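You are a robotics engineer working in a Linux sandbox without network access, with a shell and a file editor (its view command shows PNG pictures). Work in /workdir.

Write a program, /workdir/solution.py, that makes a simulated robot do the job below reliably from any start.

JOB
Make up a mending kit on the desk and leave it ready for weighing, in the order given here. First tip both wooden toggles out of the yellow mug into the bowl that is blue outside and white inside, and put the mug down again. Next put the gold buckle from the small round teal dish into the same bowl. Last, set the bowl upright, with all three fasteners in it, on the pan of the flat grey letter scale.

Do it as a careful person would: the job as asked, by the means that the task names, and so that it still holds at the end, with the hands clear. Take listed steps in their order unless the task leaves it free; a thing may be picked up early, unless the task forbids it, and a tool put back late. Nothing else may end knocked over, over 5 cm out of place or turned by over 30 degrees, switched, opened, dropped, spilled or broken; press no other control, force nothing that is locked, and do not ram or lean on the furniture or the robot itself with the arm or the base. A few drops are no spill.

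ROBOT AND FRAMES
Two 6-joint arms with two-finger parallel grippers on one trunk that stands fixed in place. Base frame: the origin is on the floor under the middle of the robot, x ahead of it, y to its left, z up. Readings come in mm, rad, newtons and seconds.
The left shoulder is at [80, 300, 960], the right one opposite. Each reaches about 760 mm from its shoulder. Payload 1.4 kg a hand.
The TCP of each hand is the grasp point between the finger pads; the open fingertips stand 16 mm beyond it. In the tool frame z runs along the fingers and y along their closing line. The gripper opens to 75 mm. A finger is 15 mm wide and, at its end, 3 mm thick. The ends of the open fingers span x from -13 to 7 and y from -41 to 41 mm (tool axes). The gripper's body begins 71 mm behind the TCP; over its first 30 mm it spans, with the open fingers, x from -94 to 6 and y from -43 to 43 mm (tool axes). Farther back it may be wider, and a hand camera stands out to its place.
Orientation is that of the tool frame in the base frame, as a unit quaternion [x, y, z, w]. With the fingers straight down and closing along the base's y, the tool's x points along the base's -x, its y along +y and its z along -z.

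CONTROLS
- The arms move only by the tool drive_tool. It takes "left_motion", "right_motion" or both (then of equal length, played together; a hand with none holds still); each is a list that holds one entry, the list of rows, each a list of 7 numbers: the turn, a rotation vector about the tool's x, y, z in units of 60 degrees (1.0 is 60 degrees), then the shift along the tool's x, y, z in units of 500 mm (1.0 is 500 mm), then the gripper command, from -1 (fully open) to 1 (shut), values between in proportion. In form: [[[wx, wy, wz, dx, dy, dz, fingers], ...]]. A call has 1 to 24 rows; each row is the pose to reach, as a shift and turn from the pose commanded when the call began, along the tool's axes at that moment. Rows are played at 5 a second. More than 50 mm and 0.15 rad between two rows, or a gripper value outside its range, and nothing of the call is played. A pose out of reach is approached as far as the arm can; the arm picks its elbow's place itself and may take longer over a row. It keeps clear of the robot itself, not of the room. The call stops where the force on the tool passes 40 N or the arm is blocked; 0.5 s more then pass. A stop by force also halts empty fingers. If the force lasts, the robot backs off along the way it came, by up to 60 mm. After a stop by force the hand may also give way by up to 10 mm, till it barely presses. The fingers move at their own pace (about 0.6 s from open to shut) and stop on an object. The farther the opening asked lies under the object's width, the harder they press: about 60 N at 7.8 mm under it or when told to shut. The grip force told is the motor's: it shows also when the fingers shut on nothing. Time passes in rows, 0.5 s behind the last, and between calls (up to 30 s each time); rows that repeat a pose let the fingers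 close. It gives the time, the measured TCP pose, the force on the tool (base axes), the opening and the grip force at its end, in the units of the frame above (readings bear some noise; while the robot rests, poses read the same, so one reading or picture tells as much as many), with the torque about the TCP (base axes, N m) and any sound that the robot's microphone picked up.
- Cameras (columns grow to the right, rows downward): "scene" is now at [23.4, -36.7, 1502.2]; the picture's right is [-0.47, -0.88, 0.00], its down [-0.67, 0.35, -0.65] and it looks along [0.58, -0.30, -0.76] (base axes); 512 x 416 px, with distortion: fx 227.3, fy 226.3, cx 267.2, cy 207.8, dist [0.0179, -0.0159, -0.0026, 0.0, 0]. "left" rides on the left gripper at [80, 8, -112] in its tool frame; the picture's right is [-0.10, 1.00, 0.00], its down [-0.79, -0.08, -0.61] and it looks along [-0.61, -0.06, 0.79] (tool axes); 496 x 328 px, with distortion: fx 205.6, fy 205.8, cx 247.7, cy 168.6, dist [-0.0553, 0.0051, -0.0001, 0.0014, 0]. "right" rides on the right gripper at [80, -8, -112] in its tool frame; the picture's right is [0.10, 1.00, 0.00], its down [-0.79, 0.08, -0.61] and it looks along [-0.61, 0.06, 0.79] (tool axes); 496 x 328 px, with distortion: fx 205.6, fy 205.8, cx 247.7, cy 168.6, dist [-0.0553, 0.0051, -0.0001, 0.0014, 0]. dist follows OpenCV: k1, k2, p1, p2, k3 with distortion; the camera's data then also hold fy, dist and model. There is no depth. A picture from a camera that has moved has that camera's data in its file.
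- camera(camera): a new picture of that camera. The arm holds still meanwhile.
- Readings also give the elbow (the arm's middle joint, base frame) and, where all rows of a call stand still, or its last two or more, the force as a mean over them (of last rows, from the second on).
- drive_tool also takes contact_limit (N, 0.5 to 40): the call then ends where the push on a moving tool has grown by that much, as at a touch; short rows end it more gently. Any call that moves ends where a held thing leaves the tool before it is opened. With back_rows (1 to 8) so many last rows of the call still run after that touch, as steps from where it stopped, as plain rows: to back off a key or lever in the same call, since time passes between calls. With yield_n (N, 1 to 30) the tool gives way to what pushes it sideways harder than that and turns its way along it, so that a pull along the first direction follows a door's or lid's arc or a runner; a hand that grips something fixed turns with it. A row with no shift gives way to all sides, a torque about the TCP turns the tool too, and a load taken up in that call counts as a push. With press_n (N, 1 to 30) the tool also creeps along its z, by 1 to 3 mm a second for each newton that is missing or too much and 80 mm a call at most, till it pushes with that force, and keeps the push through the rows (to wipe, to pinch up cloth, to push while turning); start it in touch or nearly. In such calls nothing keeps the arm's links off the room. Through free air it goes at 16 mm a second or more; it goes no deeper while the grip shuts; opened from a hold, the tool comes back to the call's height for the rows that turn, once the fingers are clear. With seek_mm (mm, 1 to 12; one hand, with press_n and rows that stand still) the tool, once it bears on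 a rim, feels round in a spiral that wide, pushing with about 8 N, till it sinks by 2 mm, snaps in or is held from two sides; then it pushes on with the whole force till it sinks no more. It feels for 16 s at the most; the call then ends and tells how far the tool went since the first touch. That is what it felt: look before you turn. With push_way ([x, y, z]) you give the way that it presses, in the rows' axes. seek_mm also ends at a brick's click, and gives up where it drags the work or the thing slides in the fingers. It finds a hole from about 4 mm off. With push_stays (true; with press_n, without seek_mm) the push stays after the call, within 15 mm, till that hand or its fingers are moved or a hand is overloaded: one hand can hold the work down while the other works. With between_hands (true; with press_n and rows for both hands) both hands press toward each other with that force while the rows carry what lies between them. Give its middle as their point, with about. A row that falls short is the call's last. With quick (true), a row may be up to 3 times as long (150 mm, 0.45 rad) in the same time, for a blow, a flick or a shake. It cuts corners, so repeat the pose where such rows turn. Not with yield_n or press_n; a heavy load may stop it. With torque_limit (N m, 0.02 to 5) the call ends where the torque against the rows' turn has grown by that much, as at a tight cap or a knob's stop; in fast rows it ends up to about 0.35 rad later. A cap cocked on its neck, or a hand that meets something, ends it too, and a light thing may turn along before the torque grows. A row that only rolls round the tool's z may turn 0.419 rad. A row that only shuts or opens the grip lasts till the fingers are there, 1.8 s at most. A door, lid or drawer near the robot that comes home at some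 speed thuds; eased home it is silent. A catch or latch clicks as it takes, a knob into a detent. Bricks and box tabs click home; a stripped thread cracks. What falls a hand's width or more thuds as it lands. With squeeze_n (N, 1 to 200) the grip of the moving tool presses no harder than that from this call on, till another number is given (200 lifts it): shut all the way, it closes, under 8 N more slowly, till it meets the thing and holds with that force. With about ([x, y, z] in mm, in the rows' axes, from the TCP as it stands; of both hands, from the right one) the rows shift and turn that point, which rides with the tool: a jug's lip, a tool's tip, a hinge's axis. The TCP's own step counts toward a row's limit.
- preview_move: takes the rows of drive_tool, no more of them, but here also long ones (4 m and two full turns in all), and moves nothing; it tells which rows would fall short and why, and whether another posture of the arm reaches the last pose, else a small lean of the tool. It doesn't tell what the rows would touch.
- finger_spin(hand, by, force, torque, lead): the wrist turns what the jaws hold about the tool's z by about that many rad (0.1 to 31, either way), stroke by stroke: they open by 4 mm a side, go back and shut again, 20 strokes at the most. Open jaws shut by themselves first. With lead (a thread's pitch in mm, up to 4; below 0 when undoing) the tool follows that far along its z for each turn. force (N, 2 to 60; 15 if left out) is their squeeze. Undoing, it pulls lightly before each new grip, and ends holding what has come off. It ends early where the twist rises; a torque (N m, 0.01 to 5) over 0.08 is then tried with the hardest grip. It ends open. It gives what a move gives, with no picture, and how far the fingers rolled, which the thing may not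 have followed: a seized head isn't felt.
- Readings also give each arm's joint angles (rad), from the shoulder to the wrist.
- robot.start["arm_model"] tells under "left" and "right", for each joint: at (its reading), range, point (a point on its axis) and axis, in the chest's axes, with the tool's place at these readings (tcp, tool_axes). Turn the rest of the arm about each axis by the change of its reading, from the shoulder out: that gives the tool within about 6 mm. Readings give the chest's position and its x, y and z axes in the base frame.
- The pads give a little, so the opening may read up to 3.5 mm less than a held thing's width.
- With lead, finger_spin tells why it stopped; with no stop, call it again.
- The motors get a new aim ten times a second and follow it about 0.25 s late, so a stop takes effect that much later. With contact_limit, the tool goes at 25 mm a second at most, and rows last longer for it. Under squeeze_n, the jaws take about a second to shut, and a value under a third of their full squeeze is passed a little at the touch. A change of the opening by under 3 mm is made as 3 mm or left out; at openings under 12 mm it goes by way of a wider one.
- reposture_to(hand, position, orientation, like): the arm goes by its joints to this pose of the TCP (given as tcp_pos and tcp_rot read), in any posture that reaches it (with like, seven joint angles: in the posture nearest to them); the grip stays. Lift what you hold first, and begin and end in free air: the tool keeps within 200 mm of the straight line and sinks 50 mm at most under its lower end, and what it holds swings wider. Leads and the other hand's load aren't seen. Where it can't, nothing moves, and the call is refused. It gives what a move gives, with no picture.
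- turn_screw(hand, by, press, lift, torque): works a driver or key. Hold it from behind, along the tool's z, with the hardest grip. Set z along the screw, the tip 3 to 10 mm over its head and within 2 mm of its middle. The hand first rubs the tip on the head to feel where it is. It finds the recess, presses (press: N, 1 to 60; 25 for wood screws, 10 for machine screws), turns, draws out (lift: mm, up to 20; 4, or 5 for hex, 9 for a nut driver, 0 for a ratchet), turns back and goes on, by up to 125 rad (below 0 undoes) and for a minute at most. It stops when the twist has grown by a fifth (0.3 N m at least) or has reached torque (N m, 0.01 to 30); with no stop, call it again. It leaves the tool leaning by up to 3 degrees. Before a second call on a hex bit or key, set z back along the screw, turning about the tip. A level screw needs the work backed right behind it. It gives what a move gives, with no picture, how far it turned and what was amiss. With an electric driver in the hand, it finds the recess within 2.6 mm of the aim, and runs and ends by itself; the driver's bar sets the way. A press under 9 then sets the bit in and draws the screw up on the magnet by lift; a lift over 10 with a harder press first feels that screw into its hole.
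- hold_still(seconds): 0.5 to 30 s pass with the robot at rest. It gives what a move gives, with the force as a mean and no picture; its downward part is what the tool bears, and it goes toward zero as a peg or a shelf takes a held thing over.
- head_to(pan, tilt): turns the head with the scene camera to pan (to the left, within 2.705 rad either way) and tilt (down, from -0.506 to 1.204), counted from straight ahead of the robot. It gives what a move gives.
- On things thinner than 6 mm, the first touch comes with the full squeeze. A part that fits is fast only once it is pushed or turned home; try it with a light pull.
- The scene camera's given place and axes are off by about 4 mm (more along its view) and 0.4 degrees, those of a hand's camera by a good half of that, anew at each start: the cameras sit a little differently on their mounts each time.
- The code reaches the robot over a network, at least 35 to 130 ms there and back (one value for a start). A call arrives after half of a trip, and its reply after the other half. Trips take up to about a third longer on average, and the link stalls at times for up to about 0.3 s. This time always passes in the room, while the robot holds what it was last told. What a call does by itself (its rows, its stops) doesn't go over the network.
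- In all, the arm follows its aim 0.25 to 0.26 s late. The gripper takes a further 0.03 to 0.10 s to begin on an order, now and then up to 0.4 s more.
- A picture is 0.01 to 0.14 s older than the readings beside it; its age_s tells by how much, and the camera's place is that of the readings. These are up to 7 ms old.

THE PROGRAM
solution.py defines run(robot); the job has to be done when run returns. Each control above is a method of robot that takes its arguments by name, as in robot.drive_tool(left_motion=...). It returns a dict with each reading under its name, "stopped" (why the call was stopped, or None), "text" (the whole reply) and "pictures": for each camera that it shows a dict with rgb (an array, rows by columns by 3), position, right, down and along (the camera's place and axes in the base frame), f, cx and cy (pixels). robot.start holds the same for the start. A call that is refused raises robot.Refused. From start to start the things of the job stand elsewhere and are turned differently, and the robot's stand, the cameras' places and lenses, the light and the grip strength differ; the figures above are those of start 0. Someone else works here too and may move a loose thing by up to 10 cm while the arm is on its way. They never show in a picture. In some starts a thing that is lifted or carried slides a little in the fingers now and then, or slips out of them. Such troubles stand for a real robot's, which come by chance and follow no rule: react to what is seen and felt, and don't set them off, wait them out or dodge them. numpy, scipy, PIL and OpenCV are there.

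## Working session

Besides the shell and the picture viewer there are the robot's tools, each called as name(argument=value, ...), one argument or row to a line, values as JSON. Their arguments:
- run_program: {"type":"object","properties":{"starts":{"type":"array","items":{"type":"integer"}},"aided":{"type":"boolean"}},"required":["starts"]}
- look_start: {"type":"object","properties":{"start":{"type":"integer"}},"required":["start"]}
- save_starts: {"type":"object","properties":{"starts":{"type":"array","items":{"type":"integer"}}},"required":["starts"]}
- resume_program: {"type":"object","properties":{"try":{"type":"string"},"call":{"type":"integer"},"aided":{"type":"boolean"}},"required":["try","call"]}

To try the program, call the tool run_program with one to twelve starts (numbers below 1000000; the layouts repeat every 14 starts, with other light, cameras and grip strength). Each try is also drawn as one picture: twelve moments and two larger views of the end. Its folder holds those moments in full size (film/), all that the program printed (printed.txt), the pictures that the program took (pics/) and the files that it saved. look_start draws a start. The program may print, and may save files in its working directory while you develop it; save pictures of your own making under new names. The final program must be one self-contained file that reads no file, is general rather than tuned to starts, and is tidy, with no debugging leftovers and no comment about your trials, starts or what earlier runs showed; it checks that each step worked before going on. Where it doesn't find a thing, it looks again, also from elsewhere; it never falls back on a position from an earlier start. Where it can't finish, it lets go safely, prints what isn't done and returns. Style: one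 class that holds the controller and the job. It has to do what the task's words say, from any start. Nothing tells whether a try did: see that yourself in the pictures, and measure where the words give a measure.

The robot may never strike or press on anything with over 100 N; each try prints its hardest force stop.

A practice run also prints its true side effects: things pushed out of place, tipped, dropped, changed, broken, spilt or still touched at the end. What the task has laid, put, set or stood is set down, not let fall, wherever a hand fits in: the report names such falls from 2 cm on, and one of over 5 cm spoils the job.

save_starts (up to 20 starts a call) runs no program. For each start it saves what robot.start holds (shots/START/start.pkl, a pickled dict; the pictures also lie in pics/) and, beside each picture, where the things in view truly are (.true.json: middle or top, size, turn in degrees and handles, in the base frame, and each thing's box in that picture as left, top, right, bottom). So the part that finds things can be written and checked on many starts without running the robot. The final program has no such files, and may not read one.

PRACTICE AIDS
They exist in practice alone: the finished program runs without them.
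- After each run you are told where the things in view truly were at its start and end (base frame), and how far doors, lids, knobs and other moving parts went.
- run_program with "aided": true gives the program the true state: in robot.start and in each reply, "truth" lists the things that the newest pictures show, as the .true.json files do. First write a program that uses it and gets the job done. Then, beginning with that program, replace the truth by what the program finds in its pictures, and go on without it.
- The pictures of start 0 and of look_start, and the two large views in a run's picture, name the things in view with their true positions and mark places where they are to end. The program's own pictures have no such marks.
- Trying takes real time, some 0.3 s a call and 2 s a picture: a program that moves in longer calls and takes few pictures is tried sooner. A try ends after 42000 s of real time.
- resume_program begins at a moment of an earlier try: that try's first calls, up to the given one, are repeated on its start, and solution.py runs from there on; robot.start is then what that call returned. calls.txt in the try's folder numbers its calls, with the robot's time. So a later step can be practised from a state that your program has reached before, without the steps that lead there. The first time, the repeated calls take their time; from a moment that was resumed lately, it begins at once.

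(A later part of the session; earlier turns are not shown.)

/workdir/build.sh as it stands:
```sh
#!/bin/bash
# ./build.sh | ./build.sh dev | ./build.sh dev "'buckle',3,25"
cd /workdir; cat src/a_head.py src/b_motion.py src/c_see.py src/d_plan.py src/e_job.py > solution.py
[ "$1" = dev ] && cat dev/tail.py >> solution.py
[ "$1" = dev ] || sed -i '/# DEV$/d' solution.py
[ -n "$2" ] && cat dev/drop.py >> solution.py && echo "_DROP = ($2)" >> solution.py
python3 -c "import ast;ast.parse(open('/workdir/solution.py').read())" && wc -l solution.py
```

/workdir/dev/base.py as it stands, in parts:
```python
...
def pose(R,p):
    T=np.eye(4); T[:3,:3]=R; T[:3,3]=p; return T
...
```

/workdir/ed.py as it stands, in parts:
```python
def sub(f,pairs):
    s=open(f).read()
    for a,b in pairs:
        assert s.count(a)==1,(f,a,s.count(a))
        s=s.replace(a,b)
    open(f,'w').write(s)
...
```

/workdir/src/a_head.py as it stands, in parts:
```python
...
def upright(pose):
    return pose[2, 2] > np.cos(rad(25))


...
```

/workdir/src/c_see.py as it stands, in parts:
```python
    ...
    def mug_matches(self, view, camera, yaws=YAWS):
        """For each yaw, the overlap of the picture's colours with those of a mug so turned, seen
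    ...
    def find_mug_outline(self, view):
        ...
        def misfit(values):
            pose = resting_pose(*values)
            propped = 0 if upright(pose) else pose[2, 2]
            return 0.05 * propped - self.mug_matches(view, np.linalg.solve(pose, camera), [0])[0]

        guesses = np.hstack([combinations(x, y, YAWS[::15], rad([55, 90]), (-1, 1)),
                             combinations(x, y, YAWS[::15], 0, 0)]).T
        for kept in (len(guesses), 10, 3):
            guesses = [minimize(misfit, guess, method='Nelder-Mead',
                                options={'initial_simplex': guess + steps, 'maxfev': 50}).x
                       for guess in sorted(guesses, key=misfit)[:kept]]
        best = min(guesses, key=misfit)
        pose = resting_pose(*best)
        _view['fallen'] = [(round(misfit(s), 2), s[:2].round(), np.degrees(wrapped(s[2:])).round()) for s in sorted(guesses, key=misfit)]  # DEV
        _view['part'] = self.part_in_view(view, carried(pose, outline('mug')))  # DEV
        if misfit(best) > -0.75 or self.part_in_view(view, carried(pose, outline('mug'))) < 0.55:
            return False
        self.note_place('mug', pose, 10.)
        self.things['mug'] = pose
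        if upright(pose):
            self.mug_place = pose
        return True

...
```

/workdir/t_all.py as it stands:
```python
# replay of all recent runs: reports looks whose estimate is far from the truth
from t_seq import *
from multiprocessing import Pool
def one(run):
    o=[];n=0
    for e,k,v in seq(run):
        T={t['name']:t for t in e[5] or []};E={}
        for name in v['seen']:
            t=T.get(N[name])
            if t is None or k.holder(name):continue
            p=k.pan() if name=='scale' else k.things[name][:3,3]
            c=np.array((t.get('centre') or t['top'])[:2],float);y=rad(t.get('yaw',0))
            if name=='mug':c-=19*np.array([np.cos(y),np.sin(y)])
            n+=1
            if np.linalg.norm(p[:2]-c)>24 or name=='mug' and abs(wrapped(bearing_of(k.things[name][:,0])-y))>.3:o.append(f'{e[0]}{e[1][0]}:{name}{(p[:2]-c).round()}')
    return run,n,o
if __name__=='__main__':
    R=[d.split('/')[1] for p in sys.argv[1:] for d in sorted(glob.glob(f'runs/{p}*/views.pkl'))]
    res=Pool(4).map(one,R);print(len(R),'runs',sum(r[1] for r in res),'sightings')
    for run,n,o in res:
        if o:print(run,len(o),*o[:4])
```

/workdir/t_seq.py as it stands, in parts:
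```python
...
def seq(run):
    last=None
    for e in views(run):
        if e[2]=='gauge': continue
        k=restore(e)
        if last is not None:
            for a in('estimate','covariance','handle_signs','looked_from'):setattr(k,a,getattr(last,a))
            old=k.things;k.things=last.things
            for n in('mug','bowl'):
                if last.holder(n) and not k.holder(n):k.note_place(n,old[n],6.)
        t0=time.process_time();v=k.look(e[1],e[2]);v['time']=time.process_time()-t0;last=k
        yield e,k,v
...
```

```bash
cd /workdir && python3 - <<'EOF'
from ed import sub
sub('src/c_see.py',[("""            propped = 0 if upright(pose) else pose[2, 2]
            return 0.05 * propped - self.mug_matches(view, np.linalg.solve(pose, camera), [0])[0]
""","""            propped = 0 if upright(pose) else pose[2, 2]
            turned = 1 - pose[:, 0] @ self.things['mug'][:, 0]
            match = self.mug_matches(view, np.linalg.solve(pose, camera), [0])[0]
            return 0.05 * propped + 0.01 * turned - match
"""),("misfit(best) > -0.75","misfit(best) > -0.74")])
EOF
sed -n '/def find_mug_outline/,/def find_leaning/p' src/c_see.py | grep -v DEV; time python3 t_sil.py 038 041; python3 t_starts.py | cut -c1-170; python3 t_all.py 038 041 042 035; ./build.sh
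```

```text
    def find_mug_outline(self, view):
        """Look for the mug standing, lying or propped up, where most yellow shows."""
        middle, reach = self.search_area('mug', everywhere=True)
        (yellow, free), places = self.from_above(
            view, (view['yellow'], view['free']), middle, DESK + MUG_RADIUS, reach, 4)
        score = share(yellow, free, np.hypot(*stencil(50, 4)) < 50)
        camera, place = self.camera_pose(view), places[peak(score)]
        eye, (x, y, _) = camera[:3, 3], place
        if self.mug_place is None or score.max() < 0.4 or elevation(eye - place) < rad(22):
            return False
        view = dict(view, free=view['free'].copy())
        if 'bowl' in self.things and (self.middle('bowl') - place) @ (eye - place) > 0:
            self.cover(view, view['free'], 'bowl', self.things['bowl'])
        steps = np.eye(6, 5, -1) * (15, 15, 0.3, -0.2, 0)

        def misfit(values):
            pose = resting_pose(*values)
            propped = 0 if upright(pose) else pose[2, 2]
            turned = 1 - pose[:, 0] @ self.things['mug'][:, 0]
            match = self.mug_matches(view, np.linalg.solve(pose, camera), [0])[0]
            return 0.05 * propped + 0.01 * turned - match

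        guesses = np.hstack([combinations(x, y, YAWS[::15], rad([55, 90]), (-1, 1)),
                             combinations(x, y, YAWS[::15], 0, 0)]).T
        for kept in (len(guesses), 10, 3):
            guesses = [minimize(misfit, guess, method='Nelder-Mead',
                                options={'initial_simplex': guess + steps, 'maxfev': 50}).x
                       for guess in sorted(guesses, key=misfit)[:kept]]
        best = min(guesses, key=misfit)
        pose = resting_pose(*best)
        if misfit(best) > -0.74 or self.part_in_view(view, carried(pose, outline('mug'))) < 0.55:
            return False
        self.note_place('mug', pose, 10.)
        self.things['mug'] = pose
        if upright(pose):
            self.mug_place = pose
        return True

    def find_leaning_bowl(self, view):
78 views; accepted 41 as fallen 0
True 18 [[ 3.01  3.82  4.3 ]
 [ 3.4   9.72 52.05]]
False 23 [[ 1.22  1.78  3.06]
 [ 1.48  3.35 12.77]]
0  | s bowl(-5,1) dish(-5,4) mug(-3,3)+4 scale(-1,-0) 0.86 [ 0.   -0.47] 0.95 | l bowl(-4,-1) dish(-5,2) mug(-6,3)+6 | r mug(-6,2)+6
1  | s bowl(-4,-3) dish(-7,-0) mug(-0,-3)+4 scale(-1,-3) 0.84 [ 0.02 -0.42] 0.93 | l bowl(5,-4) dish(3,-1) mug(6,-5)+4 | r bowl(5,-5)
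2  | s bowl(2,7) dish(1,6) mug(4,10)+4 scale(4,8) 0.89 [-0.08 -0.55] 0.94 | l bowl(-10,5) dish(-13,6) mug(-9,12)+4 | r bowl(-10,4)
3  | s bowl(6,6) dish(3,8) mug(8,8)+5 scale(6,6) 0.89 [ 0.02 -0.84] 0.89 | l bowl(-5,6) dish(-11,8) | r bowl(-5,5) mug(-1,5)+7
4  | s bowl(1,-4) dish(0,-4) mug(-1,-1)+5 scale(2,-4) 0.8 [ 0.07 -0.67] 0.85 | l bowl(10,-3) dish(8,-3) | r bowl(9,-4)
5  | s bowl(-0,2) dish(-4,3) mug(-0,3)-42 scale(1,3) 0.89 [ 0.1  -0.43] 0.96 | l bowl(4,-0) dish(1,2) mug(2,1)-70 | r bowl(1,2) dish(0,1)
6  | s bowl(-1,1) dish(0,1) mug(-0,-0)+5 scale(1,-1) 0.89 [ 0.07 -0.76] 0.9 | l bowl(-0,-1) dish(1,2) | r bowl(-2,-0) mug(-4,0)-1
7  | s bowl(5,7) dish(1,9) mug(6,10)+3 scale(6,10) 0.86 [ 0.03 -0.51] 0.95 | l bowl(-6,4) dish(-8,5) mug(-6,9)+5 | r bowl(-6,2)
8  | s bowl(-5,0) dish(-6,0) mug(-4,1)+5 scale(-3,1) 0.88 [ 0.06 -0.66] 0.96 | l | r bowl(1,2)
9  | s bowl(-2,5) dish(-2,4) mug(-4,9)+4 scale(-2,5) 0.8 [-0.04 -0.69] 0.9 | l | r bowl(3,7)
10  | s bowl(4,-5) dish(4,-3) mug(5,-4)+5 scale(7,-6) 0.91 [-0.02 -0.81] 0.95 | l bowl(5,-4) dish(5,-1) | r bowl(1,-2) mug(-1,-2)-1
11  | s bowl(-2,-2) dish(-4,-2) mug(-0,1)-47 scale(-3,-0) 0.9 [ 0.04 -0.43] 0.95 | l bowl(5,-1) dish(2,2) mug(6,2)+53 | r bowl(2,-1)
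12  | s bowl(3,7) dish(1,10) mug(5,9)+4 scale(6,9) 0.87 [ 0.09 -0.61] 0.94 | l bowl(10,2) dish(8,5) mug(12,4)+2 | r bowl(8,2)
13  | s bowl(-6,3) dish(-6,2) mug(-3,6)+3 scale(-4,5) 0.89 [-0.05 -0.82] 0.89 | l bowl(-6,3) dish(-6,4) | r bowl(-7,2) mug(-4,4)-1
14  | s bowl(-2,3) dish(-3,5) mug(-2,6)+6 scale(-1,3) 0.87 [ 0.03 -0.71] 0.94 | l bowl(1,-0) dish(0,3) mug(1,4)+6 | r mug(-0,3)+6
15  | s bowl(5,-7) dish(2,-4) mug(8,-6)+4 scale(9,-5) 0.89 [ 0.06 -0.42] 0.97 | l bowl(8,-3) dish(5,-1) mug(9,-3)+4 | r bowl(7,-5)
16  | s bowl(6,-2) dish(6,-0) mug(8,-2)+4 scale(12,-3) 0.91 [ 0.05 -0.42] 0.97 | l bowl(-9,0) dish(-13,2) mug(-8,4)+4 | r bowl(-10,-0)
17  | s bowl(-2,-2) dish(-5,-2) mug(0,2)+5 scale(-2,-2) 0.87 [ 0.06 -0.88] 0.92 | l bowl(-8,1) dish(-13,2) | r bowl(-7,2) mug(-3,2)+5
18  | s bowl(2,4) dish(-1,6) mug(1,6)+5 scale(4,6) 0.84 [ 0.04 -0.59] 0.88 | l bowl(9,-3) dish(6,-3) | r bowl(8,-4)
19  | s bowl(-0,0) dish(-4,2) mug(-1,2)-40 scale(1,0) 0.9 [ 0.13 -0.38] 0.96 | l bowl(2,1) dish(-1,3) mug(-0,2)-70 | r bowl(-0,3) dish(-1,2)
1630 solution.py
real	1m26.509s
user	2m31.980s
sys	0m0.460s
multiprocessing.pool.RemoteTraceback: 
"""
Traceback (most recent call last):
  File "/workdir/t_all.py", line 6, in one
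    for e,k,v in seq(run):
                 ~~~^^^^^
  File "/workdir/t_seq.py", line 24, in seq
    t0=time.process_time();v=k.look(e[1],e[2]);v['time']=time.process_time()-t0;last=k
                             ~~~~~~^^^^^^^^^^^
  File "<string>", line 681, in look
  File "<string>", line 531, in take_view
KeyError: 'rgb'
"""

The above exception was the direct cause of the following exception:

Traceback (most recent call last):
  File "/workdir/t_all.py", line 19, in <module>
    res=Pool(4).map(one,R);print(len(R),'runs',sum(r[1] for r in res),'sightings')
KeyError: 'rgb'
```

```bash
cd /workdir && sed -i "s/if e\[2\]=='gauge': continue/if e[2] in('gauge','state'): continue/" t_seq.py && python3 t_all.py 038 041 042 035 | cut -c1-200; wc -l solution_final1.py; awk 'length>100' solution.py; grep -n "DEV\|_view\b" solution.py | grep -v "def \|plan_view\|take_view\|part_in_view"; cp -r src src_final2; cp solution.py solution_final2.py
```

```text
26 runs 1761 sightings
038_start215 1 1s:mug[-12.   5.]
041_start1012 5 30l:mug[18. -3.] 75l:mug[17. -6.] 79s:mug[16.  0.] 80l:mug[15.  0.]
041_start1040 5 35l:mug[14. 18.] 75l:mug[16.  4.] 77s:mug[16.  5.] 78l:mug[15.  4.]
042_start305 1 1s:mug[7. 3.]
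042_start312 4 28l:mug[20. 18.] 30l:mug[20. 18.] 35l:mug[19. 17.] 40l:mug[17. 17.]
042_start313 1 1s:mug[ 5. -2.]
035_start196 1 79s:bowl[25. -2.]
035_start201 1 1s:mug[5. 0.]
035_start228 9 31l:mug[18. -1.] 79l:mug[18. -6.] 81s:mug[18. -2.] 82l:mug[17. -2.]
1617 solution_final1.py
```

run_program(
  starts=[2006,2009,2010,2011],
)

```text
start 2006: the program ran to its end; ended at 411 s after 234 calls; force stops 0; side effects: none; picture: runs/044_start2006/film.png
truly, at the start (base frame, mm): mug middle [669.0, 262.0, 807.0], turned -89.0 degrees; cereal bowl middle [490.0, 250.0, 794.0], turned 135.0 degrees; belt buckle middle [268.0, 271.0, 766.0], turned -89.0 degrees; letter scale pan top [581.0, 488.0, 778.0], turned -89.0 degrees; trinket dish middle [268.0, 271.0, 771.0], turned -89.0 degrees; stitch selector middle [97.0, 483.0, 965.0], turned to 0.0 degrees (shut 0.0, open 70.0); handwheel middle [164.0, 559.0, 975.0], turned to -0.0 degrees (shut 0.0, open 360.0); letter scale tare button middle [479.0, 431.0, 779.0], slid to -0.0 (shut 0.0, open 2.0); winder spindle middle [92.0, 557.0, 1033.0], turned to 0.0 degrees (shut 0.0, open 360.0); sewing machine middle [-43.0, 554.0, 926.0], turned 1.0 degrees; letter scale middle [564.0, 488.0, 769.0], turned -89.0 degrees; stapler middle [399.0, 684.0, 776.0], turned -79.0 degrees; stapler arm middle [399.0, 683.0, 801.0], turned to -0.0 degrees (shut 0.0, open 9.0)
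truly, at the end (base frame, mm): mug middle [644.0, 266.0, 807.0], turned -128.0 degrees; cereal bowl middle [590.0, 486.0, 812.0], turned -151.0 degrees; wooden toggle middle [620.0, 470.0, 799.0], turned 136.0 degrees; wooden toggle middle [587.0, 489.0, 791.0], turned 130.0 degrees; belt buckle middle [604.0, 496.0, 794.0], turned 31.0 degrees; letter scale pan top [581.0, 488.0, 778.0], turned -89.0 degrees; trinket dish middle [268.0, 275.0, 771.0], turned -89.0 degrees; handwheel middle [164.0, 559.0, 975.0], turned to -0.0 degrees (shut 0.0, open 360.0); letter scale middle [564.0, 488.0, 769.0], turned -89.0 degrees; winder spindle middle [92.0, 557.0, 1033.0], turned to 0.0 degrees (shut 0.0, open 360.0); stapler middle [399.0, 684.0, 776.0], turned -79.0 degrees; stapler arm middle [399.0, 683.0, 801.0], turned to -0.0 degrees (shut 0.0, open 9.0); sewing machine middle [-43.0, 554.0, 926.0], turned 1.0 degrees
truly, parts that move: stitch selector turns from 0 (shut) to 70 (open) degrees: 0 at the start, 0 to 0 on the way, 0 at the end; handwheel turns from 0 (shut) to 360 (open) degrees: -0 at the start, -0 to -0 on the way, -0 at the end; letter scale tare button slides from 0 (shut) to 2 (open) mm: -0 at the start, -0 to -0 on the way, -0 at the end; winder spindle turns from 0 (shut) to 360 (open) degrees: 0 at the start, 0 to 0 on the way, 0 at the end; stapler arm turns from 0 (shut) to 9 (open) degrees: -0 at the start, -0 to -0 on the way, -0 at the end; charger contact 1 slides from 0 (shut) to 4 (open) mm: -0 at the start, -0 to -0 on the way, -0 at the end; charger contact 2 slides from 0 (shut) to 4 (open) mm: -0 at the start, -0 to -0 on the way, -0 at the end; charger contact 3 slides from 0 (shut) to 4 (open) mm: -0 at the start, -0 to -0 on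 the way, -0 at the end
Trouble: the mug is lost from sight
Trouble: the left hand cannot get at the mug
Trouble: the left hand cannot get at the mug
Trouble: the left hand cannot get at the mug
Trouble: the left hand cannot get at the mug
The mending kit stands on the scale.

start 2009: the program ran to its end; ended at 147 s after 93 calls; force stops 0; side effects: none; picture: runs/044_start2009/film.png
truly, at the start (base frame, mm): mug middle [656.0, -133.0, 807.0], turned -129.0 degrees; cereal bowl middle [461.0, 7.0, 794.0], turned -136.0 degrees; belt buckle middle [355.0, 131.0, 766.0], turned -129.0 degrees; letter scale pan top [735.0, 96.0, 778.0], turned -129.0 degrees; sewing speed dial middle [360.0, 403.0, 875.0], turned to 0.0 degrees (shut 0.0, open 70.0); sewing machine switch middle [376.0, 372.0, 795.0], turned to -0.0 degrees (shut 0.0, open 20.0); thread spool middle [345.0, 357.0, 787.0], turned -86.0 degrees; stitch selector middle [360.0, 403.0, 965.0], turned to 0.0 degrees (shut 0.0, open 70.0); handwheel middle [460.0, 418.0, 975.0], turned to -0.0 degrees (shut 0.0, open 360.0); empty bobbin middle [279.0, 403.0, 766.0], turned -129.0 degrees; trinket dish middle [355.0, 131.0, 771.0], turned -129.0 degrees; sewing machine middle [299.0, 548.0, 926.0], turned -39.0 degrees; letter scale tare button middle [619.0, 118.0, 779.0], slid to -0.0 (shut 0.0, open 2.0); stapler middle [721.0, 363.0, 776.0], turned -119.0 degrees; stapler arm middle [720.0, 362.0, 801.0], turned to -0.0 degrees (shut 0.0, open 9.0); bobbin cover middle [149.0, 576.0, 830.0], slid to 0.0 (shut 0.0, open 28.0)
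truly, at the end (base frame, mm): mug middle [661.0, -131.0, 807.0], turned -126.0 degrees; cereal bowl middle [737.0, 93.0, 812.0], turned -87.0 degrees; letter scale pan top [735.0, 96.0, 778.0], turned -129.0 degrees; sewing machine switch middle [376.0, 372.0, 795.0], turned to -0.0 degrees (shut 0.0, open 20.0); thread spool middle [345.0, 357.0, 787.0], turned -86.0 degrees; sewing speed dial middle [360.0, 403.0, 875.0], turned to 0.0 degrees (shut 0.0, open 70.0); stitch selector middle [360.0, 403.0, 965.0], turned to 0.0 degrees (shut 0.0, open 70.0); trinket dish middle [356.0, 128.0, 771.0], turned -129.0 degrees; handwheel middle [460.0, 418.0, 975.0], turned to -0.0 degrees (shut 0.0, open 360.0); empty bobbin middle [279.0, 403.0, 766.0], turned -129.0 degrees; sewing machine middle [299.0, 548.0, 926.0], turned -39.0 degrees; letter scale tare button middle [619.0, 118.0, 779.0], slid to -0.0 (shut 0.0, open 2.0); stapler middle [721.0, 363.0, 776.0], turned -119.0 degrees; stapler arm middle [720.0, 362.0, 801.0], turned to -0.0 degrees (shut 0.0, open 9.0); letter scale middle [721.0, 107.0, 769.0], turned -129.0 degrees; bobbin cover middle [149.0, 576.0, 830.0], slid to 0.0 (shut 0.0, open 28.0)
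truly, parts that move: sewing speed dial turns from 0 (shut) to 70 (open) degrees: 0 at the start, 0 to 0 on the way, 0 at the end; sewing machine switch turns from 0 (shut) to 20 (open) degrees: -0 at the start, -0 to -0 on the way, -0 at the end; stitch selector turns from 0 (shut) to 70 (open) degrees: 0 at the start, 0 to 0 on the way, 0 at the end; handwheel turns from 0 (shut) to 360 (open) degrees: -0 at the start, -0 to -0 on the way, -0 at the end; letter scale tare button slides from 0 (shut) to 2 (open) mm: -0 at the start, -0 to -0 on the way, -0 at the end; stapler arm turns from 0 (shut) to 9 (open) degrees: -0 at the start, -0 to -0 on the way, -0 at the end; bobbin cover slides from 0 (shut) to 28 (open) mm: 0 at the start, 0 to 0 on the way, 0 at the end; charger contact 1 slides from 0 (shut) to 4 (open) mm: -0 at the start, -0 to -0 on the way, -0 at the end
The mending kit stands on the scale.

start 2010: the simulator could not run this start; take another

start 2011: the program ran to its end; ended at 143 s after 91 calls; force stops 0; side effects: none; picture: runs/044_start2011/film.png
truly, at the start (base frame, mm): mug middle [646.0, -177.0, 807.0], turned -128.0 degrees; cereal bowl middle [514.0, -92.0, 794.0], turned 26.0 degrees; belt buckle middle [343.0, 85.0, 766.0], turned -128.0 degrees; letter scale pan top [722.0, 53.0, 778.0], turned -128.0 degrees; handwheel middle [445.0, 373.0, 975.0], turned to -0.0 degrees (shut 0.0, open 360.0); sewing machine switch middle [361.0, 327.0, 795.0], turned to -0.0 degrees (shut 0.0, open 20.0); sewing speed dial middle [344.0, 357.0, 875.0], turned to 0.0 degrees (shut 0.0, open 70.0); thread spool middle [330.0, 311.0, 787.0], turned -85.0 degrees; stapler arm middle [706.0, 319.0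, 801.0], turned to -0.0 degrees (shut 0.0, open 9.0); stapler middle [706.0, 320.0, 776.0], turned -118.0 degrees; sewing machine cord middle [573.0, 521.0, 775.0]; empty bobbin middle [264.0, 357.0, 766.0], turned -128.0 degrees; letter scale tare button middle [607.0, 74.0, 779.0], slid to -0.0 (shut 0.0, open 2.0); sewing machine middle [282.0, 501.0, 926.0], turned -38.0 degrees; trinket dish middle [343.0, 85.0, 771.0], turned -128.0 degrees; letter scale middle [708.0, 64.0, 769.0], turned -128.0 degrees
truly, at the end (base frame, mm): mug middle [651.0, -176.0, 807.0], turned -126.0 degrees; cereal bowl middle [728.0, 46.0, 812.0], turned 73.0 degrees; belt buckle middle [741.0, 43.0, 788.0], turned 3.0 degrees; letter scale pan top [722.0, 53.0, 778.0], turned -128.0 degrees; sewing machine switch middle [361.0, 327.0, 795.0], turned to -0.0 degrees (shut 0.0, open 20.0); sewing speed dial middle [344.0, 357.0, 875.0], turned to 0.0 degrees (shut 0.0, open 70.0); thread spool middle [330.0, 311.0, 787.0], turned -85.0 degrees; stapler arm middle [706.0, 319.0, 801.0], turned to -0.0 degrees (shut 0.0, open 9.0); stapler middle [706.0, 320.0, 776.0], turned -118.0 degrees; trinket dish middle [346.0, 85.0, 771.0], turned -128.0 degrees; empty bobbin middle [264.0, 357.0, 766.0], turned -128.0 degrees; letter scale middle [708.0, 64.0, 769.0], turned -128.0 degrees; sewing machine middle [282.0, 501.0, 926.0], turned -38.0 degrees
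truly, parts that move: handwheel turns from 0 (shut) to 360 (open) degrees: -0 at the start, -0 to -0 on the way, -0 at the end; sewing machine switch turns from 0 (shut) to 20 (open) degrees: -0 at the start, -0 to -0 on the way, -0 at the end; sewing speed dial turns from 0 (shut) to 70 (open) degrees: 0 at the start, 0 to 0 on the way, 0 at the end; stapler arm turns from 0 (shut) to 9 (open) degrees: -0 at the start, -0 to -0 on the way, -0 at the end; letter scale tare button slides from 0 (shut) to 2 (open) mm: -0 at the start, -0 to -0 on the way, -0 at the end; stitch selector turns from 0 (shut) to 70 (open) degrees: 0 at the start, 0 to 0 on the way, 0 at the end; winder spindle turns from 0 (shut) to 360 (open) degrees: 0 at the start, 0 to 0 on the way, 0 at the end; charger contact 1 slides from 0 (shut) to 4 (open) mm: -0 at the start, -0 to -0 on the way, -0 at the end
The mending kit stands on the scale.
```

View /workdir/runs/044_start2006/film.png

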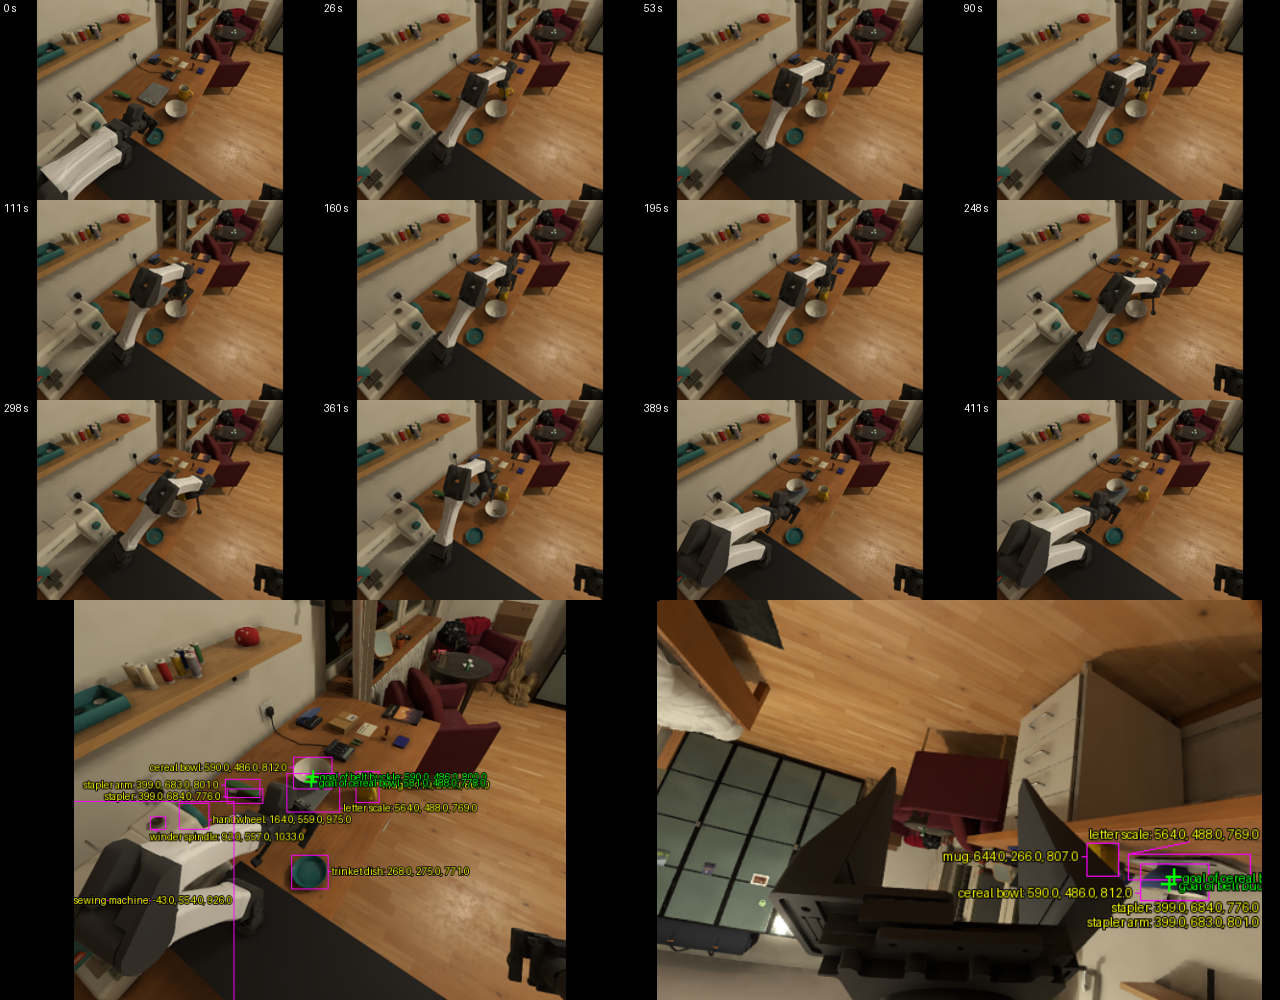

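```bash
cd /workdir && cat src/d_plan.py
```

```text
    # ------------------------------------------------------------------ room to move

    def margin(self, hand, joints, load):
        """How far true joint angles, and the commands for them, stay within the limits."""
        read = joints - self.offsets(hand)
        both = np.stack([read, read - self.sag(hand, read, load)])
        room = np.minimum(both - JOINT_LOW, JOINT_HIGH - both) * (1, 1, 0.4, 1, 1, 1)
        return room.min(axis=(0, -1))

    def distance(self, points, names):
        """How far points are from the robot's body and from the things named."""
        gaps = [corner_distance(points[..., 0] - PLATE_FRONT, points[..., 2] - PLATE_TOP)]
        gaps += [corner_distance(np.linalg.norm(points[..., :2] - base[:2], axis=-1) - BASE_RADIUS,
                                 points[..., 2] - BASE_TOP) for base in ARM_BASE.values()]
        if 'desk' in names:
            gaps.append(points[..., 2] - DESK - 5)
        for name in names & self.things.keys():
            x, y, z = np.moveaxis(carried(np.linalg.inv(self.things[name]), points), -1, 0)
            if name == 'scale':
                gaps.append(corner_distance(beyond(SCALE_SIZE, x, y), z))
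            if name == 'mug':
                z = np.maximum(z, MUG_HEIGHT - z)
                gaps.append(corner_distance(np.maximum(np.abs(x - 56) - 20, np.abs(y) - 8), z - 84))
            if name in RIMS:
                gaps.append(corner_distance(np.hypot(x, y) - RIMS[name][0] - 1, z - RIMS[name][1]))
        return np.min(gaps, axis=0)

    def clearance(self, hand, joints, load, touching=()):
        """The least gap round an arm and its load. The things named may be touched by the
        load, and by fingers that hold no vessel."""
        *frames, tool = arm_frames(hand, joints)
        elbow, wrist = frames[2][..., None, :3, 3], frames[3][..., None, :3, 3]
        opening = 20 if load else WORK_OPENING if touching else FULL_OPENING
        finger = FINGER_BALLS + (0, opening / 2, 0, 0)
        balls, ends = HAND_BALLS, np.vstack([finger, finger * (1, -1, 1, 1)])
        names = {'desk', 'scale', *RIMS}
        if load:
            names.discard(load[0])
            if load[0] in WALLS:
                balls, ends = np.vstack([balls, ends]), ends[:0]
            ends = np.vstack([ends, np.insert(carried(load[1], outline(load[0])), 3, 0, axis=1)])
        body = np.concatenate([carried(tool, balls[:, :3]), wrist, (elbow + wrist) / 2], -2)
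        radii, sizes, ends = np.r_[balls[:, 3], 42, 45], ends[:, 3], carried(tool, ends[:, :3])
        *frames, tool = arm_frames(other_than(hand), self.resting(other_than(hand)))
        others = np.vstack([carried(tool, np.array([(0, 0, -20), (-44, 0, -110), HAND_CAMERA])),
                            frames[3][:3, 3], frames[2][:3, 3]])
        apart = np.linalg.norm(body[..., None, :] - others, axis=-1) - (92, 92, 45, 70, 80)
        return np.min([(self.distance(body, names) - radii).min(-1),
                       (body[..., 2] - DESK - LITTER - radii).min(-1),
                       (self.distance(ends, names - set(touching)) - sizes).min(-1),
                       (apart.min(-1) - radii).min(-1)], axis=0)

    def strain(self, hand, tools, load=None, touching=()):
        """A cost for each row of tool poses: nought with room to spare, or up to IMPOSSIBLE."""
        joints = joints_for(hand, tools)
        margin = self.margin(hand, joints, load).min(1)
        gap = np.zeros_like(margin)
        gap[margin > 0] = self.clearance(hand, joints[margin > 0], load, touching).min(1)
        return 3 * ramp(margin, rad(9), 0) ** 2 + 3 * ramp(gap, 25, 0) ** 2 + IMPOSSIBLE * (gap < 2)

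    def route(self, hand, goal, land=True):
        """True joint angles from here to a tool pose, lifted just over what lies between."""
        load, start = self.held[hand], self.aimed_tool(hand)
        ends = joints_for(hand, np.array([start, goal]))
        count = int(max(np.linalg.norm(goal[:3, 3] - start[:3, 3]) / (18 if load else 28),
                        np.abs(ends[1] - ends[0]).max() / 0.09)) + 2
        tools = tool_at(hand, np.linspace(*ends, count))
        tools[:, 2, 3] = np.linspace(start[2, 3], goal[2, 3], count)
        if load and load[0] in WALLS and upright(start @ load[1]):
            level = Rotation.from_rotvec(np.cross((tools @ load[1])[:, :3, 2], (0, 0, 1)))
            tools[1:-1, :3, :3] = (level.as_matrix() @ tools[:, :3, :3])[1:-1]
        lifts = np.arange(0, 141, 5.)
        joints = np.clip(joints_for(hand, shift(0, 0, lifts[:, None]) @ tools),
                         JOINT_LOW + self.offsets(hand), JOINT_HIGH + self.offsets(hand))
        needed = np.minimum(self.clearance(hand, joints, load), 18).argmax(0)
        apart = np.abs(np.arange(count) - np.arange(count)[:, None])
        levels = (needed - 4 * np.maximum(apart - 1, 0)).max(1)
        return np.vstack([joints[levels[0]:0:-3, 0][::-1], joints[levels, np.arange(count)],
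                          *([joints[levels[-1]:0:-3, -1], ends[1]] if land else [])])

    # ------------------------------------------------------------------ plans
    # A plan is a cost and a row of tool poses: the first in free air, the last at the work.

    def plan_view(self, hand, point, slope, side):
        """The camera looks down on a point at some slope, from some angle beside the arm."""
        aside, lean, steep, reach = combinations(
            rad(np.arange(-60, 61, 15)), rad(np.arange(0, 51, 10)), rad(np.arange(30, 71, 8)),
            (170., 210., 260., 320.))
        tools = (shift(*point) @ turn(2, bearing_of(point - ARM_BASE[hand]) + aside)
                 @ turn(1, steep) @ shift(-reach, 0, 0) @ turn(1, -steep)
                 @ fingers_down(0, lean) @ shift(*-HAND_CAMERA))[:, None]
        return cheapest(self.strain(hand, tools) + ((rad(68) - steep - lean) / rad(12)) ** 2
                        + ((steep - slope) / rad(15)) ** 2 + ((aside - side) / rad(35)) ** 2
                        + ((reach - 200) / 100) ** 2, tools)

    def plan_handle(self, hand):
        """A grasp of the mug's handle from which the mug can be tipped out. The hand comes from
        behind or, where it cannot reach that far, from above."""
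        grasps = handle_grasp(rad([46, 52]))
        tipping = np.array([self.plan_tipping(hand, grasp)[0] for grasp in grasps])
        tools = self.things['mug'] @ np.vstack([way_in(grasps), way_in(grasps, 18, 38)])
        return cheapest(self.strain(hand, tools, None, ['mug']) + 0.3 * twist(hand, tools)
                        + np.r_[tipping, tipping + 1], tools)

    def plan_rim(self, hand):
        """A grasp of the mug's rim from which the mug can be stood with its handle in reach."""
        angle, side, lean = combinations(rad(np.arange(60, 301, 12)), (-1, 1),
                                         rad([15, 30, 42, 50]))
        grasps = turn(2, angle) @ rim_grasp(side, lean)
        tools = self.things['mug'] @ way_in(grasps)
        cost = self.strain(hand, tools, None, ['mug']) + 0.3 * twist(hand, tools) + 2 * lean ** 2
        liking, spots = self.spots_for(hand, 'mug', by_rim=True)
        for i in np.flatnonzero(cost < IMPOSSIBLE):
            cost[i] += min(liking + self.strain(hand, way_down(spots @ grasps[i], LIFT),
                                                ('mug', np.linalg.inv(grasps[i])), ['desk']))
        return cheapest(cost, tools)

    def plan_tipping(self, hand, grasp):
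        """Tipping the mug over the bowl, as far as the wrist allows, toward whichever bearing."""
        bearing, lip, rise, short, lag = combinations(
            rad(np.arange(0, 360, 10)), rad(np.arange(150, 211, 15)), (0, 17, 34), rad([0, 5, 10]),
            (0, 0.25, 0.6, 1))
        ways = np.array([bearing, lip, rise, LAST_TILT - short, lag])[..., None]
        tools = tipping_poses(self.things['mug'], self.things['bowl'], *ways) @ grasp
        joints = joints_for(hand, tools[:, ::3])
        standing = joints_for(hand, self.things['mug'] @ grasp)
        side = wrapped(bearing_of((self.things['bowl'] - self.things['mug'])[:, 3]) - bearing)
        return cheapest(self.strain(hand, tools[:, ::3], ('mug', np.linalg.inv(grasp)), ['bowl'])
                        + rise / 25 + short / rad(2.5) + 2 * lag + side ** 2
                        + 0.3 * np.linalg.norm(joints[:, 0] - standing, axis=1)
                        + 0.3 * (np.diff(joints, axis=1) ** 2).sum((1, 2)), tools)

    def plan_buckle(self, hand):
        """A pinch of the buckle, best by its long sides, the fingertips on what it lies on.
        The farther the hand leans back here, the more upright it can carry the buckle."""
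        quarter, lean, x, y = combinations(np.arange(4), rad(np.arange(-20, 36, 5)), (0, -4, 4),
                                           (0, -3, 3))
        tips = self.things['buckle'] @ turn(2, quarter * np.pi / 2) @ shift(x, y, 0)
        tools = way_in(tips @ shift(0, 0, 5 * np.abs(np.sin(lean))) @ fingers_down(0, lean)
                       @ shift(3 - 5 * ramp(lean, 0, rad(20)), 0, -FINGER_TIP))
        cost = (0.3 * twist(hand, tools) + 0.4 * (quarter % 2) + 10 * (lean + rad(20))
                + np.hypot(x, y) / 10 + self.plan_laying(hand)[0])
        under = ['desk', 'scale']
        if self.buckle_in_dish is not None:
            under.append('dish')
            along, across = np.abs(np.linalg.solve(tips, self.things['dish'][None])[:, :2, 3]).T
            half = np.where(quarter % 2, *BUCKLE_SIZE) / 2 + PINCH_ROOM + 3
            cost += np.maximum(np.hypot(along + 10, across + half) + 4 - DISH_FLOOR_RADIUS, 0) / 2
        return cheapest(cost + self.strain(hand, tools, None, under), tools)

    def plan_upending(self, hand):
        """The pinched buckle is turned on end, low and near its place, so that its weight
        pulls it along the fingertips and not off them."""
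        here, bowl = self.held_pose(hand)[:3, 3], self.things['bowl'][:3, 3]
        aside, lean, rise, part = combinations(rad(np.arange(-90, 91, 15)), rad([35, 45, 55, 65]),
                                               (20., 35., 50., 70.), (0, 0.15, 0.3))
        spots = here + (bowl - here) * (1, 1, 0) * part[:, None]
        tools = (shift(0, 0, rise) @ shift(*spots.T)
                 @ fingers_down(bearing_of(spots - ARM_BASE[hand]) + aside, lean)
                 @ shift(0, 0, -FINGER_TIP))[:, None]
        effort = np.abs(joints_for(hand, tools[:, 0]) - self.joints(hand)).max(1)
        return cheapest(self.strain(hand, tools, self.held[hand]) + effort + 4 * np.cos(lean)
                        + rise / 50 + part + 0.2 * twist(hand, tools), tools)

    def plan_laying(self, hand):
        """From beside the bowl, the buckle goes over the rim on end and down to the floor."""
        bowl = self.things['bowl'][:3, 3]
        aside, side, first, less, last = (choice[:, None] for choice in combinations(
            rad(np.arange(-90, 91, 15)), rad(np.arange(-60, 61, 20)), rad([42, 52, 62, 70]),
            rad([10, 18]), rad([28, 38])))
        out, ahead, heights = np.array(LAYING).T
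        side_bearing = bearing_of(self.things['buckle'][:3, 3] - bowl) + side
        leans = np.hstack([first, first - less / 3, first - less, last])
        tools = (shift(out * np.cos(side_bearing), out * np.sin(side_bearing), heights)
                 @ shift(*bowl) @ turn(2, bearing_of(bowl - ARM_BASE[hand]) + aside)
                 @ shift(ahead, 0, 0) @ fingers_down(0, leans) @ shift(0, 0, -FINGER_TIP))
        liking = 2 * np.cos(leans).sum(1) + (0.3 * aside ** 2 + side ** 2)[:, 0]
        return cheapest(self.strain(hand, tools, None, ['bowl', 'desk']) + liking, tools)

    def plan_bowl(self, hand):
        """A grasp of the bowl's wall from which the bowl can be stood on the pan."""
        plans = []
        for side, lean in zip(*combinations((-1, 1), rad([0, 15, 30, 45, 53]))):
            grasp = bowl_grasp(side, lean)
            tools = way_in(self.things['bowl'] @ turn(2, rad(np.arange(0, 360, 7.5))) @ grasp)
            cost, tools = cheapest(self.strain(hand, tools, None, ['bowl'])
                                   + 0.3 * twist(hand, tools) + 2 * lean ** 2, tools)
            plans.append((cost + self.plan_weighing(hand, grasp, tools[-1])[0], tools))
        return cheapest(*zip(*plans))

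    def plan_weighing(self, hand, grasp, start):
        """The bowl comes down on the pan's middle, or a little nearer if that is beyond reach."""
        pan = self.pan()
        yaw, short = combinations(rad(np.arange(0, 360, 7.5)), np.arange(0, 31, 6.))
        tools = way_down(shift(*pan) @ turn(2, bearing_of(ARM_BASE[hand] - pan))
                         @ shift(short, 0, 0) @ turn(2, yaw) @ grasp, 22)
        effort = np.linalg.norm(joints_for(hand, tools[:, 0]) - joints_for(hand, start), axis=1)
        return cheapest(self.strain(hand, tools, ('bowl', np.linalg.inv(grasp)), ['scale', 'desk'])
                        + 0.5 * effort + (short / 13) ** 2, tools)

    def plan_return(self, hand):
        """A held thing goes back to where it stood; not quite level, if room is lacking."""
        name, grasp = self.held[hand][0], self.grasp(hand)
        by_rim = name == 'mug' and abs(bearing_of(grasp[:, 3])) > rad(30)
        liking, spots = self.spots_for(hand, name, by_rim)
        spot, cant = combinations(np.arange(len(spots)), rad(np.arange(-16, 17, 8)))
        tools = spots[spot] @ grasp @ turn(1, cant)
        lowest = carried(tools @ self.held[hand][1], outline(name))[..., 2].min(1)
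        tools = way_down(shift(0, 0, spots[0, 2, 3] - lowest) @ tools, LIFT)
        under = ['desk', 'scale'] + ['dish'] * (name == 'buckle')
        return cheapest(self.strain(hand, tools, self.held[hand], under) + liking[spot]
                        + (cant / rad(7)) ** 2, tools)

    def spots_for(self, hand, name, by_rim):
        """Costs and poses for setting a thing down near its place. A mug that is held by its
        rim is to stand so that its handle can be taken, even if it turns out a little askew."""
        x, y, yaw = combinations(*[np.arange(-30, 31, 15.)] * 2, wrapped(YAWS[::4]))
        place = self.things[name] if upright(self.things[name]) else self.mug_place
        spots, handle = shift(x, y, 0) @ place @ turn(2, yaw), handle_grasp(rad(52))
        cost = np.hypot(x, y) / 12 + np.abs(yaw)
        for askew in rad([-10, 0, 10]) if by_rim else ():
            tools = way_in(spots @ turn(2, askew) @ handle)
            strain = self.strain(hand, tools, (name, np.linalg.inv(handle)), ['desk', 'scale'])
            cost += np.minimum(strain, 4) + 0.6 * twist(hand, tools)
        return cost, spots

    def spot_aside(self, plan):
        """The cost and pose of the spot for the bowl that best makes room for a plan. It lies
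        toward the other things, so that it is on the desk."""
        bowl = self.things['bowl']
        others = [self.things[name] - bowl for name in self.things.keys() - {'bowl', 'buckle'}]
        bearing, way = combinations([bearing_of((a + b)[:, 3]) for i, a in enumerate(others)
                                     for b in others[i:]], (40, 75))
        spots = shift(way * np.cos(bearing), way * np.sin(bearing), 0) @ bowl
        gap = self.distance(carried(spots, outline('bowl')), {'mug', 'dish', 'scale'}).min(1)
        cost = way / 40 + IMPOSSIBLE * (gap < 8)
        for i in np.flatnonzero(cost < IMPOSSIBLE):
            self.things['bowl'] = spots[i]
            cost[i] += self.least_cost(plan)
        self.things['bowl'] = bowl
        return cheapest(cost, spots)

    def least_cost(self, plan):
        return min(plan(hand)[0] for hand in HANDS)

    def pan(self):
        return (self.things['scale'] @ shift(PAN_SHIFT, 0, 0))[:3, 3]
```

```bash
cd /workdir && cat dev/tail.py odd.sh build.sh && ./build.sh dev
```

```text
# ---- dev logging
import pickle as _pk, traceback as _tb, time as _time
np.set_printoptions(precision=1, suppress=True, linewidth=200)
_log, _txt = [], []
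def _say(*a): _txt.append(' '.join(str(x) for x in a))
class _Spy:
    def __init__(s, r): s._r = r; s.start = r.start; s.Refused = r.Refused; s.n = 0; s.truth = r.start.get('truth'); s.pics = 0
    def __getattr__(s, name):
        f = getattr(s._r, name)
        def call(**kw):
            s.n += 1
            out = f(**kw)
            if name == 'camera': s.truth = out.get('truth')
            if out.get('stopped'): _say('  STOP', s.n, out['text'][:400].replace('\n', ' | '))
            for l in out['text'].splitlines():
                if 'sound' in l or 'heard' in l or 'microphone' in l: _say('  SOUND', s.n, l)
            _log.append((name, kw, {k: v for k, v in out.items() if k != 'pictures'}))
            return out
        return call
_N = {'mug': 'mug', 'bowl': 'cereal bowl', 'dish': 'trinket dish', 'buckle': 'belt buckle', 'scale': 'letter scale pan'}
_views = []; _KEYS = ('rgb', 'position', 'right', 'down', 'along', 'f', 'fy', 'cx', 'cy', 'dist')
class _Dev(MendingKit):
    def look(self, camera, everywhere=False):
        state = self._state()
        v = MendingKit.look(self, camera, everywhere)
        _views.append((self.robot.n, camera, everywhere, state, {k: v[k] for k in ('rgb', 'position', 'right', 'down', 'along', 'f', 'fy', 'cx', 'cy', 'dist') if k in v}, self.robot.truth))
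        o = f'#{self.robot.n} look {camera}:'
        T = {t['name']: t for t in self.robot.truth or []}
        for n in sorted(v['seen']):
            p = self.pan() if n == 'scale' else self.things[n][:3, 3]
            t = T.get(_N[n])
            if t is None: o += f' {n}@{p[:2].round()}'; continue
            c = np.array((t.get('centre') or t['top'])[:2], float)
            y = rad(t.get('yaw', 0))
            if n == 'mug': c -= 19 * np.array([np.cos(y), np.sin(y)])
            o += f' {n}{(p[:2] - c).round()}'
            if n in ('mug', 'buckle'): o += '%+.0fdeg' % np.degrees(wrapped(bearing_of(self.things[n][:, 0]) - y))
        for k in ('scale', 'buckle', 'mugness'):
            if k in v: o += f' ({k} {v[k]:.2f})'
        _say(o)
        return v
    def bowl_contents(self, view):
        r = MendingKit.bowl_contents(self, view)
        _say('  contents', view.get('areas'), r); return r
    def find_buckle(self, view):
        r = MendingKit.find_buckle(self, view); _say('  buckle', r, '%.2f' % view['buckle'], self.things['buckle'][:3, 3].round()); return r
    def find_mug_outline(self, view):
        r = MendingKit.find_mug_outline(self, view)
        if 'fallen' in view: _say('  FALLEN', self.robot.n, view['name'], r, ' '.join(f'{a:.2f}{b}{c}' for a, b, c in view['fallen'][:1]), '%.2f' % view['part'], [(t['centre'], t['tilt']) for t in self.robot.truth or [] if t['name'] == 'mug'])
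        return r
    def fit_lines(self, view, *a):
        r = MendingKit.fit_lines(self, view, *a); view['fit'] = r[2].round(2).tolist(); return r
    def take_view(self, name):
        self._v = v = MendingKit.take_view(self, name); return v
    def gauge(self, hand):
        if self.held[hand][0] == 'buckle': return
        state = self._state(); a = self.grasp(hand); MendingKit.gauge(self, hand); v = self._v
        _views.append((self.robot.n, hand, 'gauge', state, {k: v[k] for k in _KEYS if k in v}, self.robot.truth))
        d = np.linalg.solve(a, self.grasp(hand)); T = {t['name']: t for t in self.robot.truth or []}
        _say(f'#{self.robot.n} GAUGE', d[:3, 3].round(), np.degrees(rotation_vector(d)).round(), 'tcp at', self.grasp(hand)[:3, 3].round(), v.get('fit'), 'tilt %.0f true %s' % (np.degrees(np.arccos(min(self.held_pose(hand)[2, 2], 1))), T.get(_N[self.held[hand][0]], {}).get('tilt')))
    def _state(self): return _pk.dumps({k: v for k, v in self.__dict__.items() if k not in ('robot', '_v')})
    def settle(self, hand, tolerance=2.5):
        e0 = (self.tool(hand) - self.aimed_tool(hand))[:3, 3]; n = self.robot.n
        MendingKit.settle(self, hand, tolerance)
        _say(f'#{n} settle {hand} {e0} -> {(self.tool(hand) - self.aimed_tool(hand))[:3, 3]} in {self.robot.n - n} tcp {self.tool(hand)[:3, 3].round()}')
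    def fingers(self, hand, opening, pause=3, **o):
        e0 = (self.tool(hand) - self.aimed_tool(hand))[:3, 3]
        MendingKit.fingers(self, hand, opening, pause, **o)
        _say(f"#{self.robot.n} fingers {hand} {opening:.0f} -> {self.width(hand)} err {e0} -> {(self.tool(hand) - self.aimed_tool(hand))[:3, 3]} F {self.reading.get(hand + '_wrist_force')}")
    def pick_up(self, name, plan):
        _say('PICK', name, 't', self.reading['clock']); h = MendingKit.pick_up(self, name, plan)
        _say('  offsets', h, np.degrees(self.offsets(h)), 'lean %.0f' % np.degrees(np.arccos(-self.tool(h)[2, 2])), 'w', self.width(h)); return h
    def send(self, hand, commands, **o):
        try: MendingKit.send(self, hand, commands, **o)
        finally: self.track(hand)
    _last = None; _where = {}
    def track(self, hand):
        T = {t['name']: t for t in self.reading.get('truth') or []}
        name = self.held[hand][0] if self.held[hand] else None
        for n in ('mug', 'bowl', 'dish', 'buckle', 'scale'):
            t = T.get(_N[n])
            if t is None: continue
            c = np.array(t.get('centre') or t['top'], float)
            if n == name: self._where.pop(n, None); continue
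            if n in self._where and np.linalg.norm(c - self._where[n]) > 6 and not (n == 'buckle' and name == 'bowl'):
                _say(f'  MOVED #{self.robot.n} {n} {c - self._where[n]} tcp-to-it {np.linalg.norm(self.tool(hand)[:3, 3] - c):.0f}')
            self._where[n] = c
        if name is None or _N[name] not in T: self._last = None if name is None else self._last; return
        t = T[_N[name]]; P = self.held_pose(hand)
        loc = np.linalg.solve(self.tool(hand), np.r_[np.array(t['centre']) + (self.things['bowl'][:3, 3] - np.array(T['cereal bowl']['centre']) if 0 else 0), 1])[:3]
        d = t.get('tilt', 0) - np.degrees(np.arccos(np.clip(P[2, 2], -1, 1)))
        if self._last is None or abs(d - self._last) > 4: _say(f'  INHAND #{self.robot.n} {name} tilt-off {d:.0f} loc {loc.round()} w {self.width(hand)}')
        self._last = d
    def let_go(self):
        if self.at_work: _say('LET GO', self.robot.n)
        MendingKit.let_go(self)
    def close_in(self, hand, name, plan):
        try: return MendingKit.close_in(self, hand, name, plan)
        except RuntimeError as e:
            _say('  STOP close_in', self.robot.n, e); _views.append((self.robot.n, hand, 'state', self._state(), {}, self.robot.truth)); raise
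def run(robot):
    k = _Dev(_Spy(robot))
    try: k.run()
    except Exception: print(_tb.format_exc()[-900:])
    finally:
        _say('END t', k.reading['clock'], 'calls', k.robot.n)
        open('log.txt', 'w').write('\n'.join(_txt) + '\n'); _pk.dump(_log, open('log.pkl', 'wb')); _pk.dump(_views, open('views.pkl', 'wb'))
#!/bin/bash
# only the unusual lines of dev logs
for d in runs/$1*; do [ -f $d/log.txt ] || continue; echo "== $d $(grep END $d/log.txt)"; awk '/^PICK/{first=1} /INHAND/{if(first){first=0;next}} /INHAND|MOVED|STOP|LET GO|SOUND|buckle False/{print} /GAUGE.*\[0\.[0-5][0-9]*\]/{print} /contents/{c=c" "$2$3} END{print "  contents" c}' $d/log.txt | cut -c1-150; done
#!/bin/bash
# ./build.sh | ./build.sh dev | ./build.sh dev "'buckle',3,25"
cd /workdir; cat src/a_head.py src/b_motion.py src/c_see.py src/d_plan.py src/e_job.py > solution.py
[ "$1" = dev ] && cat dev/tail.py >> solution.py
[ "$1" = dev ] || sed -i '/# DEV$/d' solution.py
[ -n "$2" ] && cat dev/drop.py >> solution.py && echo "_DROP = ($2)" >> solution.py
python3 -c "import ast;ast.parse(open('/workdir/solution.py').read())" && wc -l solution.py
1747 solution.py
```

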